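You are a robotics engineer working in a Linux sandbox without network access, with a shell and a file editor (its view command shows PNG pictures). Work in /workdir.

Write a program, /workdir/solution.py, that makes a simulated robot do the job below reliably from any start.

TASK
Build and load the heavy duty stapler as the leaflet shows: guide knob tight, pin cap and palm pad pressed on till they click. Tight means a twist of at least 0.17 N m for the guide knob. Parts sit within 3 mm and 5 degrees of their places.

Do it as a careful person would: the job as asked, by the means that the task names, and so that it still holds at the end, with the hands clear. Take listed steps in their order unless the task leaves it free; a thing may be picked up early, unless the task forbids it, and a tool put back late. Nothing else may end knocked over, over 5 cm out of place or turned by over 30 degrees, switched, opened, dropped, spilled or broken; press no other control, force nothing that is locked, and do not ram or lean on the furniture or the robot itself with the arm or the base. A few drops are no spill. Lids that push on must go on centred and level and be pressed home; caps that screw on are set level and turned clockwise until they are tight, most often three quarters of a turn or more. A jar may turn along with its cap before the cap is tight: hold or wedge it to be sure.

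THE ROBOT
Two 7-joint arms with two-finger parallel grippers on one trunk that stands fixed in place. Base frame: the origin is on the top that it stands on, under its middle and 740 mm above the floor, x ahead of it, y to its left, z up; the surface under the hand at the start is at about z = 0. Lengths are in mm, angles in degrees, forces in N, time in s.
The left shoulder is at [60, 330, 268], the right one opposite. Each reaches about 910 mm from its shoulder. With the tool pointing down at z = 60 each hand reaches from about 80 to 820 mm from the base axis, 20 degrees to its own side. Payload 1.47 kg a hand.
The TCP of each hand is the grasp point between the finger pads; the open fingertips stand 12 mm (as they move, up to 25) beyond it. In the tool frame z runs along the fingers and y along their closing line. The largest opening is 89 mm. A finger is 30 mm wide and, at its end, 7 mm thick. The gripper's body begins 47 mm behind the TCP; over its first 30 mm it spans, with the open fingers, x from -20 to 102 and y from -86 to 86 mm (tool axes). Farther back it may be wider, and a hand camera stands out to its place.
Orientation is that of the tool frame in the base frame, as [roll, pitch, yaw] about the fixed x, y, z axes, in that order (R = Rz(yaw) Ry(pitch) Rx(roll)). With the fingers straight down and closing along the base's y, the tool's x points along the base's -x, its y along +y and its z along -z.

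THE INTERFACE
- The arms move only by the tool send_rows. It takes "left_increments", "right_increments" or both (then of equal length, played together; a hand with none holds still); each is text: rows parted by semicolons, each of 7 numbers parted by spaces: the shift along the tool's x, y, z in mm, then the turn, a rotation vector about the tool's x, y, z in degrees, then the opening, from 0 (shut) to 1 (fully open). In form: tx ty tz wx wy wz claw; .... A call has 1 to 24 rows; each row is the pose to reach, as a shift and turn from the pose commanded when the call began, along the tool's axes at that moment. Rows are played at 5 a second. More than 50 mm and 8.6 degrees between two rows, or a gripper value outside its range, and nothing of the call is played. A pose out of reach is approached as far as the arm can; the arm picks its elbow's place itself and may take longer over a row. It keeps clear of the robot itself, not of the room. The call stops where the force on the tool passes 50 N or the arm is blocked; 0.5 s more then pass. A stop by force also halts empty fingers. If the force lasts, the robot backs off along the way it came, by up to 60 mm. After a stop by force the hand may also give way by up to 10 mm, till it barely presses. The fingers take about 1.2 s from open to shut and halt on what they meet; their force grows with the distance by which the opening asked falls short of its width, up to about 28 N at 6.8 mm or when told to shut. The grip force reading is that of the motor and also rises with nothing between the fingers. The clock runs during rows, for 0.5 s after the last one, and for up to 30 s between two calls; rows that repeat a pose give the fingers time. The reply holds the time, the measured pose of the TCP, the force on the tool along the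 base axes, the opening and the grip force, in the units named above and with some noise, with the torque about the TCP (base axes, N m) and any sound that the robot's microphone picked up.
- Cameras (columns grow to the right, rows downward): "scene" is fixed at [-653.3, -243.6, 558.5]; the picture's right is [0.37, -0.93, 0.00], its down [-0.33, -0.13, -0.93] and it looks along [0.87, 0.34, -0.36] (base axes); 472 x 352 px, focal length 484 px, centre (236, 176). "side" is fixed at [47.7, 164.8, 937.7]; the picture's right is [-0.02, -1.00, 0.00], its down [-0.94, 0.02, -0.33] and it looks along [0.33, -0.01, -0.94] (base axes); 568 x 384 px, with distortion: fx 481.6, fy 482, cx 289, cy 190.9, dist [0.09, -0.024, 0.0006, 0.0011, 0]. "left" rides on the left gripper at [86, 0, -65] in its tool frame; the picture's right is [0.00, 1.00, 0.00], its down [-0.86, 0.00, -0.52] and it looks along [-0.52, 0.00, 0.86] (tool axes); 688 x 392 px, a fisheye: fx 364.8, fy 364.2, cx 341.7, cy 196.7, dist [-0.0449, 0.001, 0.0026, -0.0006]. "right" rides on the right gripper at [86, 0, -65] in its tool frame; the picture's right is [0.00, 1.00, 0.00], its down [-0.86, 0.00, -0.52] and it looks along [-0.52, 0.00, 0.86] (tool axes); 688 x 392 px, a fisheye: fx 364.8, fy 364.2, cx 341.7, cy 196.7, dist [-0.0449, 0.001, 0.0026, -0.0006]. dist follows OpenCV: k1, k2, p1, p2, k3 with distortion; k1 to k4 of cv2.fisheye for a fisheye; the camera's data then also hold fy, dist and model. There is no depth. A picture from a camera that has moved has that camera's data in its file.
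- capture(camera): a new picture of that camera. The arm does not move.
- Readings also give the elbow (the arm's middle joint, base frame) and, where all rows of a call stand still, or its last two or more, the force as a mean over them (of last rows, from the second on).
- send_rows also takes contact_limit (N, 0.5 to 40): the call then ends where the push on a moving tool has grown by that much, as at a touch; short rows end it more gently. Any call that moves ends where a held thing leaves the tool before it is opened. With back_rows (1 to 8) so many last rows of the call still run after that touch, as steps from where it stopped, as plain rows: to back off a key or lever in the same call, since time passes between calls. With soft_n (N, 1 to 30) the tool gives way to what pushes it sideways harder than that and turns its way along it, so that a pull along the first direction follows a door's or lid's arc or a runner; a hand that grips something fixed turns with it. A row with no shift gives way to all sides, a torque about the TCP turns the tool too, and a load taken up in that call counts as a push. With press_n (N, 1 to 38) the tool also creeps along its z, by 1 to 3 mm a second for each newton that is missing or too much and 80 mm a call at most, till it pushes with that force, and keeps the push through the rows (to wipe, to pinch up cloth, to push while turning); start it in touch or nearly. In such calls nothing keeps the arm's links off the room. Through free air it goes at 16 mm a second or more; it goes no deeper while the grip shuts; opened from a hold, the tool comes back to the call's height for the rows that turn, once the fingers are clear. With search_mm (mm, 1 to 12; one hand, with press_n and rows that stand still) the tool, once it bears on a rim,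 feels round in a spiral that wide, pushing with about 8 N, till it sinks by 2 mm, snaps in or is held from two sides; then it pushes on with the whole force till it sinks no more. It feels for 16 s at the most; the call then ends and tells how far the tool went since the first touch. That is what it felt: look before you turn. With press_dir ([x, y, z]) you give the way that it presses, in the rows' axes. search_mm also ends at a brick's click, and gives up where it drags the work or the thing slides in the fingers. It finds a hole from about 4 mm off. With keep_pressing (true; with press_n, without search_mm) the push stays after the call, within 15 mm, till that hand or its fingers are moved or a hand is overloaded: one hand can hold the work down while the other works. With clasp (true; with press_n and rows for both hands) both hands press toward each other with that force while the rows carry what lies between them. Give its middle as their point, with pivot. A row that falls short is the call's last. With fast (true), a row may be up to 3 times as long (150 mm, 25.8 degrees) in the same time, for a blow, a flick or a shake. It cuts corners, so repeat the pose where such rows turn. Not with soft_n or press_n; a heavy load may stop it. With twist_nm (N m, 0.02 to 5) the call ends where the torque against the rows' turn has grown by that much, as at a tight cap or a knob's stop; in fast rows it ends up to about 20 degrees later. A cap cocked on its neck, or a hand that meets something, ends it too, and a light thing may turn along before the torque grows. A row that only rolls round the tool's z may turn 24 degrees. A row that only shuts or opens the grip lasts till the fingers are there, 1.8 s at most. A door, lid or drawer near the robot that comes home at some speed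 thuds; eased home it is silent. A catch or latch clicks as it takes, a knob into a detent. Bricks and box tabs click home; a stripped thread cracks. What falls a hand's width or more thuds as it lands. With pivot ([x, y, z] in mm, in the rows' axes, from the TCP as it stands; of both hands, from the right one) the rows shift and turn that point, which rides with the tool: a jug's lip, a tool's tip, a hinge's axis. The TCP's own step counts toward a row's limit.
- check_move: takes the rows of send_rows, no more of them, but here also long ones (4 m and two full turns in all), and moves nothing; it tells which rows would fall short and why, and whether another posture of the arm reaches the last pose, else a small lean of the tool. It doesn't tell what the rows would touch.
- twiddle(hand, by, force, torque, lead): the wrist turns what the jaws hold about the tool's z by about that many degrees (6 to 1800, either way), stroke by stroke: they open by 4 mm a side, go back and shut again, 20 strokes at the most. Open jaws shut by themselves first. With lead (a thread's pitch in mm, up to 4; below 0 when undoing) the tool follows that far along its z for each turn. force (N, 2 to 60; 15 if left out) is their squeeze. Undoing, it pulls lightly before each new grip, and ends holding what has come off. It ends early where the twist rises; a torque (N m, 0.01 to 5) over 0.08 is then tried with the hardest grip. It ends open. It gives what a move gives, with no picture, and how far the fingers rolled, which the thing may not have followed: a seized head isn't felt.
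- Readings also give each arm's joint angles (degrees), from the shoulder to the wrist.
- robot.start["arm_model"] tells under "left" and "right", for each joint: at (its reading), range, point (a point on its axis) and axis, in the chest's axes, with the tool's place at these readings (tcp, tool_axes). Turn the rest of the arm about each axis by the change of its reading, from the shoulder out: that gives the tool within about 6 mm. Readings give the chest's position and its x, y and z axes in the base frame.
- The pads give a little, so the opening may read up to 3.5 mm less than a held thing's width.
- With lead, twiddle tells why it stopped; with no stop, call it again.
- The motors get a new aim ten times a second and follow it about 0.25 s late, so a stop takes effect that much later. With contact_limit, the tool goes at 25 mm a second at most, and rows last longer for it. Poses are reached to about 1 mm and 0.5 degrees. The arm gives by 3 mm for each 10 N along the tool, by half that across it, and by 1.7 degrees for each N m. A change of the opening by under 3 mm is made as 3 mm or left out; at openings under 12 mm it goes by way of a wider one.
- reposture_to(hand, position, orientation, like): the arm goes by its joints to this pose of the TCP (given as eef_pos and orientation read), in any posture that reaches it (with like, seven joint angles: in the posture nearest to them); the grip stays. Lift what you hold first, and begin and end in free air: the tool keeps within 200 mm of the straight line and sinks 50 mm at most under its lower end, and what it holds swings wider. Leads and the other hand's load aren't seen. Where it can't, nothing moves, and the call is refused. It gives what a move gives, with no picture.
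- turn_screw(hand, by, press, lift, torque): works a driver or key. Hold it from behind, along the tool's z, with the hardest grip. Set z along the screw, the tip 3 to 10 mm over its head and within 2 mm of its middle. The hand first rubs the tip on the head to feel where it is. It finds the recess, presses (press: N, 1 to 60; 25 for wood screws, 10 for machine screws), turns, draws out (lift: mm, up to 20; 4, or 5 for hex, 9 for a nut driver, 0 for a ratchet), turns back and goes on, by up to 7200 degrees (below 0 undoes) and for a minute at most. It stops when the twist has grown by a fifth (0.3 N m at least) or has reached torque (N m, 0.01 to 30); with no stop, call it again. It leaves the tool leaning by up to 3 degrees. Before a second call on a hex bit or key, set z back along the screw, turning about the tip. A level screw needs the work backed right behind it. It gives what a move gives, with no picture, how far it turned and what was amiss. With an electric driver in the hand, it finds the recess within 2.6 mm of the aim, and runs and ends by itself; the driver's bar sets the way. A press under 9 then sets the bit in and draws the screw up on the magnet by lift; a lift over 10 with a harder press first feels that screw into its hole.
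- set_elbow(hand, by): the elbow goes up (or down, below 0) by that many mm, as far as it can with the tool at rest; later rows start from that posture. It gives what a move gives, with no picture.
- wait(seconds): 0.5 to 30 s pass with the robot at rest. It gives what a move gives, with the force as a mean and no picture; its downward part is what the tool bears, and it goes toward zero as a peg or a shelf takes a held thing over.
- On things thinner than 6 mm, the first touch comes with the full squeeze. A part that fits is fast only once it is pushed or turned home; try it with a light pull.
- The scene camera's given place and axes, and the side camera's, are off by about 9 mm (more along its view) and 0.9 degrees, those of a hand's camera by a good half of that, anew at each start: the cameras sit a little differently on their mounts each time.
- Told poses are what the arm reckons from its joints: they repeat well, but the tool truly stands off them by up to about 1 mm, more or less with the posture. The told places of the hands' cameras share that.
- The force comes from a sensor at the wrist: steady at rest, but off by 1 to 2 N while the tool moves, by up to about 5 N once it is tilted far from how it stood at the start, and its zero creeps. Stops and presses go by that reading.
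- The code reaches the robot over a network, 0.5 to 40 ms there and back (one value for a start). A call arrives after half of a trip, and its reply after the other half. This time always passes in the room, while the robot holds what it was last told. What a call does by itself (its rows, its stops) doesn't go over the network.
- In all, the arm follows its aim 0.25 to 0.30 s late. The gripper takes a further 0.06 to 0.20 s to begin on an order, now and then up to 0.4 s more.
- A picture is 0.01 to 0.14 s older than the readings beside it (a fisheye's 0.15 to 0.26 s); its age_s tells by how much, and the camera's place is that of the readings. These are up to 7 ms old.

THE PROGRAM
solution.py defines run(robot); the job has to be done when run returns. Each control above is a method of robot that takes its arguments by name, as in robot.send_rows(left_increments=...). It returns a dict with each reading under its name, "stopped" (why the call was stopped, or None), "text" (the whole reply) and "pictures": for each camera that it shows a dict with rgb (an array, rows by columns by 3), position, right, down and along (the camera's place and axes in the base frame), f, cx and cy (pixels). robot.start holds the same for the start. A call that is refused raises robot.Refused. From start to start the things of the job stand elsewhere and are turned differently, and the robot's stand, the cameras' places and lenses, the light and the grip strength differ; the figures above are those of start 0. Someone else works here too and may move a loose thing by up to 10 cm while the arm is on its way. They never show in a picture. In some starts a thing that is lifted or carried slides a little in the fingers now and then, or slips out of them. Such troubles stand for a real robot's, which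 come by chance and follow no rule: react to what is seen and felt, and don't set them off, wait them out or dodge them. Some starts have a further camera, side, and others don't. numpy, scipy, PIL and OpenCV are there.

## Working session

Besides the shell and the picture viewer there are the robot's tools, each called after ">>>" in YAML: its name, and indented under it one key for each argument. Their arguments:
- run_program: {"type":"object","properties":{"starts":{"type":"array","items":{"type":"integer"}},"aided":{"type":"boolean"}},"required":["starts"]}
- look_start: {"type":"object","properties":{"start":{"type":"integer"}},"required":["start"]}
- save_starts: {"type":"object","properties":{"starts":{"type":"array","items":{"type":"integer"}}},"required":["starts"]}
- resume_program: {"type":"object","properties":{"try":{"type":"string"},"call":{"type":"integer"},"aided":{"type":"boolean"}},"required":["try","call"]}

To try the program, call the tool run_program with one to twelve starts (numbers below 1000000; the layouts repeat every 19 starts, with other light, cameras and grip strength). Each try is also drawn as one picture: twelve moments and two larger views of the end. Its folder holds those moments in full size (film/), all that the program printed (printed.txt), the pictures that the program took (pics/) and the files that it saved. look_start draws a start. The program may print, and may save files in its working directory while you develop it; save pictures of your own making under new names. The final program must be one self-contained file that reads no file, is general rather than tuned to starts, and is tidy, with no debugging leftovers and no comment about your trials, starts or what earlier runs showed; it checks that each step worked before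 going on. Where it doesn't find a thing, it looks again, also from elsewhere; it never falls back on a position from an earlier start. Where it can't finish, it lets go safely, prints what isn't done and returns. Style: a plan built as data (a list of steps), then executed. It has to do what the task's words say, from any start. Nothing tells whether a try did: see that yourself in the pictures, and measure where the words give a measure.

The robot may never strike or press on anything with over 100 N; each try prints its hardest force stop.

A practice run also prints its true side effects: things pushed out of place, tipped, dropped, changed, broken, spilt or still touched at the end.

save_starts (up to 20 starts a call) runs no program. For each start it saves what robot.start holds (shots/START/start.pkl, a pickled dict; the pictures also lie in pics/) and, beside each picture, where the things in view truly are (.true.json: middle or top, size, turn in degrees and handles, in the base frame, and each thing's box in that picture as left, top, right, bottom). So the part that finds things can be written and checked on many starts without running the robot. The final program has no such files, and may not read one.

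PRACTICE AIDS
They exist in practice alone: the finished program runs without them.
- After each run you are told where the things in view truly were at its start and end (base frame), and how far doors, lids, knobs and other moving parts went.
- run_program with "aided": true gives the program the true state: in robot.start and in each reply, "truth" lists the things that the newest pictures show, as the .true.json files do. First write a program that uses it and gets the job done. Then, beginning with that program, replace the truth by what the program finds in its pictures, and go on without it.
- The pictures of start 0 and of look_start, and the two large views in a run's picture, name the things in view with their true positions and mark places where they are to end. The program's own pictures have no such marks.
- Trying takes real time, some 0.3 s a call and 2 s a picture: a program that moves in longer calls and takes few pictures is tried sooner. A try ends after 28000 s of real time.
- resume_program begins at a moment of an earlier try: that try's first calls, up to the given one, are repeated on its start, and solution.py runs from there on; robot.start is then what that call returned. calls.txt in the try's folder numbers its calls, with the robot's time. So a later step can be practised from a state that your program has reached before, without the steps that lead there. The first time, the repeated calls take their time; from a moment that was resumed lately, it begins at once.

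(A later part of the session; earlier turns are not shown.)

```bash
cd /workdir; wc -l src/*.py dev/h.py; cat runs/025_start5/log.txt | head -80
```

```text
   94 src/10_math.py
  270 src/20_shapes.py
  195 src/30_hand.py
  209 src/40_view.py
  159 src/45_find.py
  113 src/50_grasp.py
  148 src/60_scene.py
  283 src/70_job.py
   43 src/90_plan.py
   60 dev/h.py
 1574 total
#1 t2 p0 STEP 0 anvil
#29 t33 p7 base -341.29 152.57 -1.98 yaw -4.44 err[-0.5 -0.2 -2. ] tilt 0/0
#71 t110 p16 base -340.84 152.47 1.44 yaw -4.50 err[-0.  -0.3  1.4] tilt 0/0
#71 t110 p16 survey missing [] cpu 62
#89 t132 p19 examine anvil 0.87 [26. 88. 19.] [-687.4  -41.6    5. ] err[-0.1 -0.6  0. ] tilt 0/0 
#89 t132 p19 grasp c5 w26/40 f204 l0>f175 l0
#97 t145 p20 PRINT anvil: it slipped out of the fingers
#127 t177 p27 base -341.09 152.53 1.68 yaw -4.54 err[-0.3 -0.2  1.7] tilt 0/0
#127 t177 p27 survey missing [] cpu 74
#144 t206 p30 examine anvil 0.89 [29. 88. 19.] [-687.   -40.9    5. ] err[-0.4 -0.6  0. ] tilt 0/0 
#144 t206 p30 grasp c5 w26/40 f204 l0>f175 l0
#157 t230 p32 advance off [0. 0. 0.] at [-0.3 -0.1 -1.6]
#159 t233 p32 PRINT anvil: the camera cannot get near
#161 t236 p32 PRINT anvil: the camera cannot get near
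#163 t239 p32 PRINT FAILED anvil
#163 t239 p32 PRINT t239 pics 32 real 290 cpu 76
```

```bash
cd /workdir; cat src/10_math.py src/20_shapes.py
```

```text
"""Build and load the heavy duty stapler as its leaflet shows.

The left hand does the work; the right hand backs the hinge pin while its cap is pressed on.
Things are found by fitting simple solid models to pictures of the left hand's camera.
PLAN, at the end of this file, lists the steps.  Units: mm, degrees, N, N m.
"""
import copy
import itertools
from dataclasses import dataclass
from functools import lru_cache

import cv2
import numpy as np
from scipy import ndimage
from scipy.spatial import ConvexHull
from scipy.spatial.transform import Rotation

inv, norm = np.linalg.inv, np.linalg.norm
X, Y, Z = np.eye(3)


# ---------------------------------------------------------------- poses (4 x 4 matrices)

def unit(v):
    v = np.asarray(v, float)
    return v / (norm(v, axis=-1, keepdims=True) + 1e-12)


def dot(a, b):
    return np.einsum("...i,...i->...", a, b)


def pose(place=(0, 0, 0), axes=np.eye(3)):
    m = np.eye(4)
    m[:3, :3], m[:3, 3] = axes, place
    return m


def shift(x=0.0, y=0.0, z=0.0):
    return pose((x, y, z))


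def turn(rotation_vector):
    return pose(axes=Rotation.from_rotvec(rotation_vector, degrees=True).as_matrix())


def turn_of(m):
    return Rotation.from_matrix(m[:3, :3]).as_rotvec(degrees=True)


def apply(m, points):
    return np.asarray(points, float) @ m[:3, :3].T + m[:3, 3]


def angle(a, b):
    return np.degrees(np.arccos(np.clip(dot(unit(a), unit(b)), -1, 1)))


def swing(a, b):
    """The shortest turn that takes direction a to direction b."""
    axis = np.cross(unit(a), unit(b))
    if norm(axis) < 1e-6:
        axis = np.cross(a, np.eye(3)[np.argmin(np.abs(a))])
    return turn(unit(axis) * angle(a, b))


def nudged(m, step):
    """m shifted by step[:3] and turned about its own origin by step[3:], along the outer axes."""
    return pose(m[:3, 3] + step[:3], turn(step[3:])[:3, :3] @ m[:3, :3])


def step_between(a, b):
    """The step that nudges a to b."""
    return np.r_[b[:3, 3] - a[:3, 3], turn_of(b @ inv(a))]


def apart(a, b):
    step = step_between(a, b)
    return norm(step[:3]), norm(step[3:])


def heading(v):
    return np.degrees(np.arctan2(v[1], v[0]))


def grid(*axes):
    return np.stack(np.meshgrid(*axes, indexing="ij"), -1).reshape(-1, len(axes)).astype(float)


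# All poses are kept in the bench's axes: x along the leaflet to its right, y toward it, z up.
BENCH = turn(-135 * Z)
TO_BENCH = inv(BENCH)


# ---------------------------------------------------------------- solid models

class Solid:
    """The convex hull of some points.  Without a paint it only takes up room and hides things."""

    def __init__(self, points, paint=None, fillet=0.0, edged=True):
        self.hull = ConvexHull(points)
        self.corners = self.hull.points[self.hull.vertices]
        self.planes = np.unique(self.hull.equations.round(5), axis=0)
        self.low, self.high = self.corners.min(0), self.corners.max(0)
        self.paint, self.fillet, self.edged = paint, fillet, edged and paint is not None
        self.frame = np.vstack([self.corners] + [row[:3] for row in self.edge_samples(25.0)])

    def distance(self, points):
        return (self.planes[:, :3] @ points.T + self.planes[:, 3:]).max(0)

    def hides(self, points, eye, skin):
        start, end = (self.planes[:, :3] @ p + self.planes[:, 3:] - skin for p in (points.T, eye[:, None]))
        cut = start / (start - end + 1e-12)
        enter = np.where(start > 0, np.where(end > 0, 2, cut), 0).max(0)
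        return enter < np.where((end > 0) & (start <= 0), cut, 1).min(0)

    def depths(self, eye, rays):
        """How far each ray from the eye goes till it meets the solid."""
        slope = np.tensordot(np.float32(self.planes[:, :3]), rays, (1, 2))
        cut = np.float32(self.planes[:, :3] @ eye + self.planes[:, 3])[:, None, None] / (-1e-9 - slope)
        enter, leave = np.where(slope < 0, cut, 0).max(0), np.where(slope < 0, np.inf, cut).min(0)
        return np.where(enter < leave, enter, np.inf)

    def edge_samples(self, spacing):
        """Rows of: point, tangent, the two faces' normals, length, fillet."""
        points, normals = self.hull.points, self.hull.equations[:, :3]
        for i, (triangle, neighbours) in enumerate(zip(self.hull.simplices, self.hull.neighbors)):
            for k, j in enumerate(neighbours):
                if j > i and normals[i] @ normals[j] < 0.9999:
                    a, b = points[np.delete(triangle, k)]
                    count = max(1, round(norm(b - a) / spacing))
                    for share in (np.arange(count) + 0.5) / count:
                        yield np.r_[a + share * (b - a), unit(b - a), normals[i], normals[j],
                                    norm(b - a) / count, self.fillet]

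    def face_samples(self, spacing):
        """Rows of: point, normal; one for each square of the spacing."""
        a, b, c = self.hull.points[self.hull.simplices].transpose(1, 0, 2)
        area = np.cumsum(norm(np.cross(b - a, c - a), axis=1) / 2)
        k = np.arange(max(1, round(area[-1] / spacing ** 2))) + 0.5
        face = np.searchsorted(area, k / len(k) * area[-1])
        uv = np.outer(k, (0.7548777, 0.5698403)) % 1
        uv = np.where(uv.sum(1, keepdims=True) > 1, 1 - uv, uv)
        points = a[face] + uv[:, :1] * (b - a)[face] + uv[:, 1:] * (c - a)[face]
        return np.c_[points, self.hull.equations[face, :3]]


def box(x, y, z, *look, **more):
    """Each side is a (from, to) pair or a half width."""
    return Solid(grid(*[s if np.ndim(s) else (-s, s) for s in (x, y, z)]), *look, **more)


def lathe(profile, *look, at=(0, 0), sides=24, **more):
    """A body of revolution about z, from (radius, z) pairs."""
    turns = np.arange(sides) * 2 * np.pi / sides
    return Solid([(at[0] + r * np.cos(t), at[1] + r * np.sin(t), z)
                  for r, z in profile for t in turns], *look, **more)


def prism(x, outline, *look, **more):
    """An outline of (y, z) pairs drawn out along x."""
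    return Solid([(side, y, z) for side in x for y, z in outline], *look, **more)


def bore(centre, normal, radius):
    """Edge samples round the mouth of a hole."""
    turns = np.arange(12) * np.pi / 6
    spokes = apply(swing(Z, normal), np.c_[np.cos(turns), np.sin(turns), 0 * turns])
    return [np.r_[np.add(centre, radius * s), np.cross(normal, s), normal, normal, radius * np.pi / 6, 0]
            for s in spokes]


def line(xs, y, z):
    """Edge samples, 2 mm long, of a line along x that shows from above."""
    return [np.r_[x, y, z, X, Z, Z, 2, 0] for x in xs]


class Shape:
    """A thing made of solids, with sample points on its edges and faces.

    ups: its directions that can point up when it is at rest.  twins: the turns that leave it the same.
    """

    def __init__(self, solids, bores=(), spacing=2.0, ups=(Z,), twins=(np.eye(4),)):
        self.solids, self.spacing, self.ups, self.twins = solids, spacing, unit(ups), np.array(twins)
        self.corners = np.vstack([s.corners for s in solids])
        self.low, self.high = self.corners.min(0), self.corners.max(0)
        self.radius = norm(self.corners, axis=1).max()
        edges, faces, paints = [np.reshape(bores, (-1, 14))], [], []
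        for solid in solids:
            others = [s for s in solids if s is not solid]
            if solid.edged:
                rows = np.array(list(solid.edge_samples(spacing)))
                aside = 0.3 * unit(rows[:, 6:9] - rows[:, 9:12]) - 0.02 * (rows[:, 6:9] + rows[:, 9:12])
                edges.append(rows[(self.distance(rows[:, :3] + aside, others) > 0)
                                  & (self.distance(rows[:, :3] - aside, others) > 0)])
            rows = solid.face_samples(spacing * 1.25)
            faces.append(rows[self.distance(rows[:, :3] + 0.1 * rows[:, 3:], others) > 0])
            paints += [solid.paint or ""] * len(faces[-1])
        self.edges, self.faces, self.paints = np.vstack(edges), np.vstack(faces), np.array(paints)
        self.skin = np.vstack([self.corners, self.faces[:, :3]])
        painted = np.flatnonzero(self.paints != "")
        self.probes = painted[::len(painted) // 300 + 1]

    def distance(self, points, solids=None, far=40.0):
        """Signed distance of each point from the shape, never too large, and `far` at the most."""
        result = np.full(len(points), far, float)
        for solid in self.solids if solids is None else solids:
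            near = np.all((points > solid.low - far) & (points < solid.high + far), axis=1)
            if near.any():
                result[near] = np.minimum(result[near], solid.distance(points[near]))
        return result

    def hides(self, points, eye, skin=-0.08):
        return np.any([s.hides(points, eye, skin) for s in self.solids], axis=0)

    def apart(self, a, b):
        """Distance and angle between two poses, of which a twin's counts as the same."""
        trace = np.einsum("ij,kij->k", (inv(a) @ b)[:3, :3], self.twins[:, :3, :3]).max()
        return norm(a[:3, 3] - b[:3, 3]), np.degrees(np.arccos(np.clip((trace - 1) / 2, -1, 1)))

    def outline(self, eye):
        """The edge samples seen from the eye: points, tangents, lengths, and which lie on a contour."""
        point, one, two = self.edges[:, :3], self.edges[:, 6:9], self.edges[:, 9:12]
        sight = unit(eye - point)
        a, b, bend = dot(sight, one), dot(sight, two), dot(one, two)
        contour = (a > 0) != (b > 0)
        seen = np.flatnonzero(contour | ((np.minimum(a, b) > 0.04) & ((bend < 0.75) | (bend > 0.99995))))
        seen = seen[~self.hides(point[seen], eye)]
        rows, contour = self.edges[seen], contour[seen]
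        middle = one[seen] + two[seen]
        across = unit(np.cross(sight[seen], rows[:, 3:6]))
        bulge = np.where(contour[:, None], across * np.sign(dot(across, middle))[:, None], unit(middle))
        points = rows[:, :3] + rows[:, 13:] * (bulge - middle / (1 + bend[seen, None]))
        return points, rows[:, 3:6], rows[:, 12], contour


SIDES = (-1, 1)
HALF_TURNS = [turn(a * Z) for a in (0, 180)]
ALL_TURNS = [turn(a * Z) for a in range(0, 360, 2)]
HINGE = np.array([0.0, 118.0, 68.0])

BASE = Shape(
    [Solid([(x * (26 + 10 * np.cos(t)), y * (130 + 10 * np.sin(t)), z) for x in SIDES for y in SIDES
            for t in np.linspace(0, np.pi / 2, 6) for z in (1.5, 18)], "grey", 1.5),
     box(17.7, (96, 140), (18, 54), "grey", edged=False), box(28, 130, (0, 1.5), "grey", edged=False),
     lathe([(2.7, 18), (2.7, 32), (1.9, 33)], "grey", at=(0, -78), sides=12),
     lathe([(5.4, 18), (5.4, 32.5), (4.3, 34)], "grey", at=(0, -51), sides=16)]
    + [solid for s in SIDES for solid in (
        lathe([(2.5, 18), (2.5, 24), (1.3, 25.5)], "grey", at=(11 * s, -124), sides=12),
        box((17.7 * s, 23.2 * s), (96, 140), (18, 78), "grey"),
        Solid([(x * s, y, z) for x, z in ((17.7, 78), (23.2, 78), (20.3, 84), (23.2, 84))
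               for y in (96, 140)], "grey"),
        prism((17.7 * s, 23.2 * s), [(50.5, 18), (96, 18), (96, 56)], "grey"))],
    [bore(HINGE + 23.2 * s * X, s * X, 4.3) for s in SIDES], spacing=3.0)

ANVIL = Shape([box(18, 13, 5, "steel", 0.5)], [bore((11 * x, 0, 5 * z), z * Z, 3.3) for x in SIDES for z in SIDES],
              ups=(Z, Y), twins=HALF_TURNS)

GUIDE = Shape([box(40, 14, (-5, 0), "yellow", 0.4), box(40, (-14, -10.5), (0, 12), "yellow", 0.4)]
              + [box((36.8 * s, 40 * s), 14, (-12, -5), "yellow", 0.4) for s in SIDES],
              [bore((0, 0, 0), Z, 3.6), bore((0, 0, -5), -Z, 3.6)], ups=(Z, Y, (0, -0.44, -0.9)))

KNOB = Shape([lathe([(12.7, 2), (12.7, 10), (10.8, 12)], "black"), lathe([(7.2, -12), (7.2, 2)], "black")],
             ups=(Z, (0, 0.93, 0.36), -Z), twins=ALL_TURNS)

SPRING = Shape([lathe([(9, -18), (9, 18)], "grey", 1.0)], ups=(Z, Y),
               twins=ALL_TURNS + [m @ turn(180 * X) for m in ALL_TURNS])

MAGAZINE = Shape(
    [box(11, (-135, -121.5), (-12, 16), "steel", 0.5), box(11, (-121.5, 135), (-10, -7), "steel"),
     box(7.8, (44, 48), (-7, 3), "steel"), lathe([(3, -16), (5, -10)], at=(0, -51), sides=8)]
    + [solid for s in SIDES for solid in (box((7.8 * s, 11 * s), (-121.5, 100), (-7, 3), "steel"),
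                                          box((7.8 * s, 11 * s), (100, 135), (-7, 14), "steel"))],
    [bore((11 * s, 118, 4), s * X, 4.3) for s in SIDES], spacing=2.5)

STRIP = Shape([box(6.5, 22.5, (9, 10), "copper")] + [box((5.5 * s, 6.5 * s), 22.5, (-10, 9), "copper") for s in SIDES],
              ups=(Z, X, -Z), twins=HALF_TURNS)

PUSHER = Shape([box(6.5, (-36, -12), 10.5, "orange", 0.7), box(6.5, (32, 36), (-10.5, 1.5), "steel", 0.5),
                Solid([(4.5 * np.cos(t), y, 4.5 * np.sin(t) - 4) for y in (-12, 32)
                       for t in np.arange(8) * np.pi / 4], "steel", edged=False)], ups=(Z, X, -X, -Z))

LEVER = Shape(
    [prism((-16.5, 16.5), outline, "blue", 1.3) for outline in (
        [(-137.7, 11.3), (-137.7, 24.7), (-99, 24.7), (-99, 10)],
        [(-99, 10), (-99, 24.7), (-18, 16.7), (-18, 1.5)],
        [(-18, 1.5), (-18, 16.7), (137.7, -1), (137.7, -7.8), (102.5, -7.8)])]
    + [lathe([(4, 24.7), (4, 30), (2.3, 32)], "grey", at=(0, -117), sides=12), box(6, (-124, -118), (-4, 12))]
    + [solid for s in SIDES for solid in (box((8 * s, 16.3 * s), (-33, -21), (-22, 4), "blue", 0.5),
                                          box((12.5 * s, 16.5 * s), (102.5, 137.7), (-31.3, -7.8), "blue", 0.5))],
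    [bore((16.5 * s, 120.5, -21), s * X, 4.3) for s in SIDES], spacing=3.0)

PIN = Shape([lathe([(9.3, 21.6), (9.3, 34.5), (8.3, 35.5)], "steel"),
             lathe([(1.5, -35.5), (3.4, -32.2), (3.4, 21.6)], "steel", sides=16)], ups=(Y, (0, 1, 0.11)), twins=ALL_TURNS)

CAP = Shape([lathe([(10, -8), (10, 6), (8.7, 8)], "black")], [bore((0, 0, -8), -Z, 4)],
            ups=(Z, Y), twins=ALL_TURNS)

PAD = Shape([lathe([(19, -8), (19, 2.5), (13, 6.6), (4, 8)], "red", sides=32)], [bore((0, 0, -8), -Z, 4.5)],
            ups=(Z, Y, -Z), twins=ALL_TURNS)

LEAFLET = Shape([box(210, (-96, -90), (0, 5), "grey", edged=False),
                 prism((-212, 212), [(-95, 0), (-95, 5), (90, 267), (96, 267), (96, 0)])],
                line(range(-204, 205, 4), -96, 3), spacing=5.0)

WALL = Shape([box(800, (100, 140), (0, 800))], spacing=100.0)

SMALL_BOARD = Shape(
    [box(105, 115, (0, 8), "board"), lathe([(4.5, 8), (4.5, 16)], at=(25, 88), sides=8)]
    + [box((x - 4, x + 4), (70, 106), (8, 17)) for x in (-72, -28)]
    + [box((x - 3, x + 3), y, (8, z)) for x in (11, 46)
       for y, z in (((-95, -65), 20), ((-89, -84), 25), ((-76, -71), 25))], spacing=6.0)

LONG_BOARD = Shape(
    [box(65, 140, (0, 8), "board")] + [box((-46, -8), (y - 5, y + 5), (8, 18)) for y in (-96, 99)]
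    + [box((13, 57), (-38, -22), (8, 26)), box((13, 57), (108, 128), (8, 17))], spacing=6.0)

ROOM = Shape([lathe([(72, 0), (95, 380)], at=(60, 330 * s), sides=12) for s in SIDES]
             + [lathe([(60, 0), (60, 600)], sides=8)], spacing=100.0)


def clearance(points, bodies, far=20.0):
    """Each point's distance from the table and from these (shape, pose) pairs, `far` at the most."""
    result = np.minimum(points[:, 2], far)
    for shape, place in bodies:
        local = apply(inv(place), points)
        near = np.all((local > shape.low - far) & (local < shape.high + far), axis=1)
        if near.any():
            result[near] = np.minimum(result[near], shape.distance(local[near], far=far))
    return result


def reach_of(opening):
    """How far the fingertips stand beyond the TCP: the fingers swing on 55 mm links."""
    return np.sqrt(55.0 ** 2 - (opening / 2 - 9.0) ** 2) - 30.0


@lru_cache(maxsize=None)
def fingers(opening):
    tip, half = reach_of(opening), opening / 2
    plate = [(x * a, tip - back) for x in SIDES for a, back in ((15.8, 38), (15.8, 4.2), (14.9, 2.1), (12.8, 1.2))]
    return Shape([solid for s in SIDES for solid in (
        Solid([(x, s * (half + y), z) for x, z in plate for y in (0, 7)], "black"),
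        box(8, (s * (half + 7), s * (half + 15)), (tip - 40, tip - 9)),
        box(16, (s * (half + 2), s * (half + 18)), (tip - 58, tip - 38)))], spacing=2.4)



@lru_cache(maxsize=None)
def hand_skin(narrowest, widest):
    """Points round the room that the hand needs while its fingers move between two openings."""
    tips = reach_of(np.linspace(narrowest, widest, 5))
    tip, root, inner, outer = tips.max(), tips.min() - 38, narrowest / 2 + 1.5, widest / 2 + 2
    fine = [Solid([(x * a, s * y, z) for x in SIDES for a, y, z in corners]) for s in SIDES for corners in (
        [(a, y, z) for a, z in ((14.5, tip), (17.5, tip - 3), (17.5, root)) for y in (inner, outer + 7)],
        [(10, outer, tip - 7), (10, outer + 12, tip - 7), (10, outer + 15, tip - 14), (10, outer + 15, root)])]
    coarse = [prism((-20, 20), [(s * (inner + 2), tip - 36), (s * (outer + 19), tip - 36), (s * (outer + 55), -35),
                                (s * (outer + 55), -80), (s * inner, -80)]) for s in SIDES]
    coarse += [box((-28, 40), 56, (-80, -45)), box(45, 58, (-250, -80)), box((-66, 0), 26, (-130, -82)),
               Solid([(x, 22 * s, z) for s in SIDES for x, z in ((68, -70), (102, -54), (121, -88), (115, -106), (35, -138))])]
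    return np.vstack([solid.face_samples(spacing)[:, :3] for solids, spacing in ((fine, 4), (coarse, 14))
                      for solid in solids] + [solid.frame for solid in fine + coarse])
```

```bash
cd /workdir; cat src/30_hand.py
```

```text
# ---------------------------------------------------------------- arms and hands

OPEN = 89.0


class Trouble(Exception):
    """Something went otherwise than planned."""


def downward(facing, lean=0.0):
    """The tool pointing down with its camera on the side of that heading, then leaning so that the camera rises."""
    return turn((facing - 180) * Z) @ turn((180 + lean) * Y)


def raised(place, height):
    return shift(z=max(0.0, height - place[2, 3])) @ place


class Arm:
    """The kinematics of one arm."""

    def __init__(self, start, name):
        model = start["arm_model"][name]
        chest = TO_BENCH @ pose(start["chest position"])
        self.zero, self.limits = np.array(model["at"]), np.transpose(model["range"])
        self.points, self.axes = apply(chest, model["point"]), unit(model["axis"]) @ chest[:3, :3].T
        self.tool = chest @ pose(model["tcp"], Rotation.from_matrix(np.transpose(model["tool_axes"])).as_matrix())

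    def chain(self, joints):
        """The tool's pose at these joint angles, and a point and the axis of each joint."""
        turns = Rotation.from_rotvec(self.axes * (joints - self.zero)[:, None], degrees=True).as_matrix()
        links = np.array(list(itertools.accumulate((pose(p - r @ p, r) for p, r in zip(self.points, turns)), np.matmul)))
        return (links[-1] @ self.tool, dot(links[:, :3, :3], self.points[:, None]) + links[:, :3, 3],
                dot(links[:, :3, :3], self.axes[:, None]))

    def solve(self, goal, joints, upright=0.0):
        """Joint angles for a pose, from these on; `upright` draws the elbow up.  None if it is out of reach."""
        for k in range(60):
            tool, points, axes = self.chain(joints)
            error = step_between(tool, goal) * np.repeat([0.2, 1], 3)
            pull = (np.clip(joints, self.limits[0] + 4, self.limits[1] - 4) - joints
                    - upright * joints[2] * np.eye(7)[2]) * (k < 45)
            jacobian = np.c_[0.2 * np.radians(np.cross(axes, tool[:3, 3] - points)), axes]
            step = pull + jacobian @ np.linalg.solve(jacobian.T @ jacobian + 1e-4 * np.eye(6), error - pull @ jacobian)
            if norm(error) < 0.02 and norm(step) < 0.2:
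                return joints
            joints = np.clip(joints + step / max(1, np.abs(step).max() / 25), self.limits[0] + 2, self.limits[1] - 2)
        return None

    def posture(self, goal):
        """Joint angles for a pose with the elbow up and the wrist well within its range, or None."""
        swivel = heading(apply(BENCH, apply(goal, -250 * Z) - self.points[0])) * self.axes[0, 2]
        seed = np.array([swivel, 0, 0, 110, 0, 70, 0.0])
        tool, _, axes = self.chain(seed)
        roll = ((heading(goal[:3, 1]) - heading(tool[:3, 1])) * axes[6, 2] + 180) % 360 - 180
        for seed[6] in (roll, -roll)[:1 + (abs(roll) > 120)]:
            joints = self.solve(goal, seed.copy(), upright=0.3)
            if joints is not None and abs(joints[6]) < 155 and abs(joints[2]) < 45 and joints[5] > 5:
                return joints
        return None

    def clear(self, joints, bodies):
        """Whether forearm and wrist keep off these bodies; the robot keeps clear of itself on its own."""
        points, bodies = self.chain(joints)[1], [body for body in bodies if body[0] is not ROOM]
        return clearance(np.linspace(points[[3, 5]], points[[5, 6]], 6).reshape(-1, 3), bodies, 85).min() >= 85


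class Hand:
    """One hand.  Both hands share the robot's latest readings."""

    def __init__(self, robot, name, readings):
        self.robot, self.name, self.readings = robot, name, readings
        self.arm = Arm(readings, name)
        self.opening, self.tare = OPEN, np.zeros(6)
        self.held_width = None

    @property
    def pose(self):
        axes = Rotation.from_euler("xyz", self.readings[self.name + "_orientation"], degrees=True).as_matrix()
        return TO_BENCH @ pose(self.readings[self.name + "_eef_pos"], axes)

    @property
    def joints(self):
        return np.array(self.readings[self.name + "_joint angles"], float)

    @property
    def width(self):
        return self.readings[self.name + "_gripper_width"]

    @property
    def wrench(self):
        """Force and torque on the tool since it was last weighed."""
        force = self.readings.get(self.name + "_mean force", self.readings[self.name + "_ft_force"])
        return apply(TO_BENCH, [force, self.readings[self.name + "_torque"]]).ravel() - self.tare

    def call(self, control, **arguments):
        try:
            reply = getattr(self.robot, control)(**arguments)
        except self.robot.Refused as refusal:
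            raise Trouble(f"{control} was refused: {refusal}") from None
        self.readings.update(reply)
        if self.held_width and self.width < self.held_width - 4:
            self.held_width = None
            raise Trouble("it slipped out of the fingers")

    def rows(self, steps, origin):
        """The argument of send_rows for these steps, which are along the bench's axes."""
        rows = (np.r_[step[:3] @ origin[:3, :3], step[3:] @ origin[:3, :3], self.opening / OPEN] for step in steps)
        return {self.name + "_increments": ";".join(" ".join(f"{v:.3f}" for v in row) for row in rows)}

    def send(self, **arguments):
        """Play rows; tells whether they ran to their end rather than to a touch or twist that was asked for."""
        self.call("send_rows", **arguments)
        if self.readings["stopped"] and not {"contact_limit", "twist_nm"} & set(arguments):
            raise Trouble(f"the {self.name} hand was stopped: {self.readings['stopped']}")
        return not self.readings["stopped"]

    def nudge(self, *steps, **limits):
        return self.send(**self.rows(steps, self.pose), **limits)

    def move(self, *goals, pace=20, **limits):
        """Go through these poses in straight lines, by `pace` mm a row at the most."""
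        path = [self.pose]
        for goal in goals:
            start, step = path[-1], step_between(path[-1], goal)
            count = int(max(norm(step[:3]) / pace, norm(step[3:]) / 8)) + 1
            path += [nudged(start, step * (k + 1) / count) for k in range(count)]
        path += path[-1:] * 2
        return all(self.send(**self.rows([step_between(path[k], p) for p in path[k + 1:k + 25]], path[k]), **limits)
                   for k in range(0, len(path) - 1, 24))

    def grip(self, opening):
        self.opening, self.held_width = min(opening, OPEN), None
        self.nudge(np.zeros(6))

    def weigh(self):
        self.call("wait", seconds=0.6)
        self.tare = self.tare + self.wrench

    def reposture(self, goal, joints):
        goal = BENCH @ goal
        self.call("reposture_to", hand=self.name, position=goal[:3, 3].tolist(), like=joints.tolist(),
                  orientation=Rotation.from_matrix(goal[:3, :3]).as_euler("xyz", degrees=True).tolist())

    def travel(self, goal, bodies, load=None):
        """Go to a pose in free air, no higher over the bodies than needed.  load: points of a held thing."""
        width = round(self.width)
        points = np.vstack([hand_skin(width, width)[::2]] + ([] if load is None else [load]))
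        for height in range(0, 420, 20):
            start, end = raised(self.pose, height), raised(goal, height)
            if 0 < height < min(start[2, 3], end[2, 3]):
                continue
            first, last = self.arm.solve(start, self.joints), self.arm.posture(end)
            if first is None or last is None:
                continue
            sweep = np.abs(last - first).max()
            by_joints = load is None and sweep > 25
            sag = 50 if by_joints else 15 if sweep > 12 else 0
            path = [self.arm.chain(joints)[0] for joints in np.linspace(first, last, int(sweep / 3) + 2)]
            if clearance(np.vstack([apply(p, points) for p in path]) - sag * Z, bodies, 8).min() < 8:
                continue
            if by_joints:
                if start[2, 3] > self.pose[2, 3]:
                    self.move(start, pace=30)
                self.reposture(end, last)
                self.call("wait", seconds=0.5)
                return self.move(goal) if end[2, 3] > goal[2, 3] else None
            return self.move(start, *path[1:-1], end, goal, pace=25)
        raise Trouble("there is no free way for the hand")


def press(pushes, most, done=lambda: False):
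    """Let each hand push along its direction, ever harder up to `most`, till done; it gives way sideways.

    With `most` at zero the hands ease off instead.  Tells whether it was done.
    """
    held = {hand: hand.pose for hand in pushes}
    lead, patience = next(iter(pushes)), 3 if most else 1
    for _ in range(60):
        loads = [-hand.wrench[:3] @ way for hand, way in pushes.items()]
        wanted = max(min(min(loads) + 5, most), min(loads) - 10)
        misses = {hand: hand.wrench[:3] + wanted * way for hand, way in pushes.items()}
        patience -= wanted == most and max(map(norm, misses.values())) < 2.5
        if patience <= 0:
            break
        rows = {}
        for hand, miss in misses.items():
            rows |= hand.rows([np.r_[0.28 * miss, 0.6 * turn_of(held[hand] @ inv(hand.pose))]] * 3, hand.pose)
        lead.send(**rows)
        if done():
            return True
    return False
```

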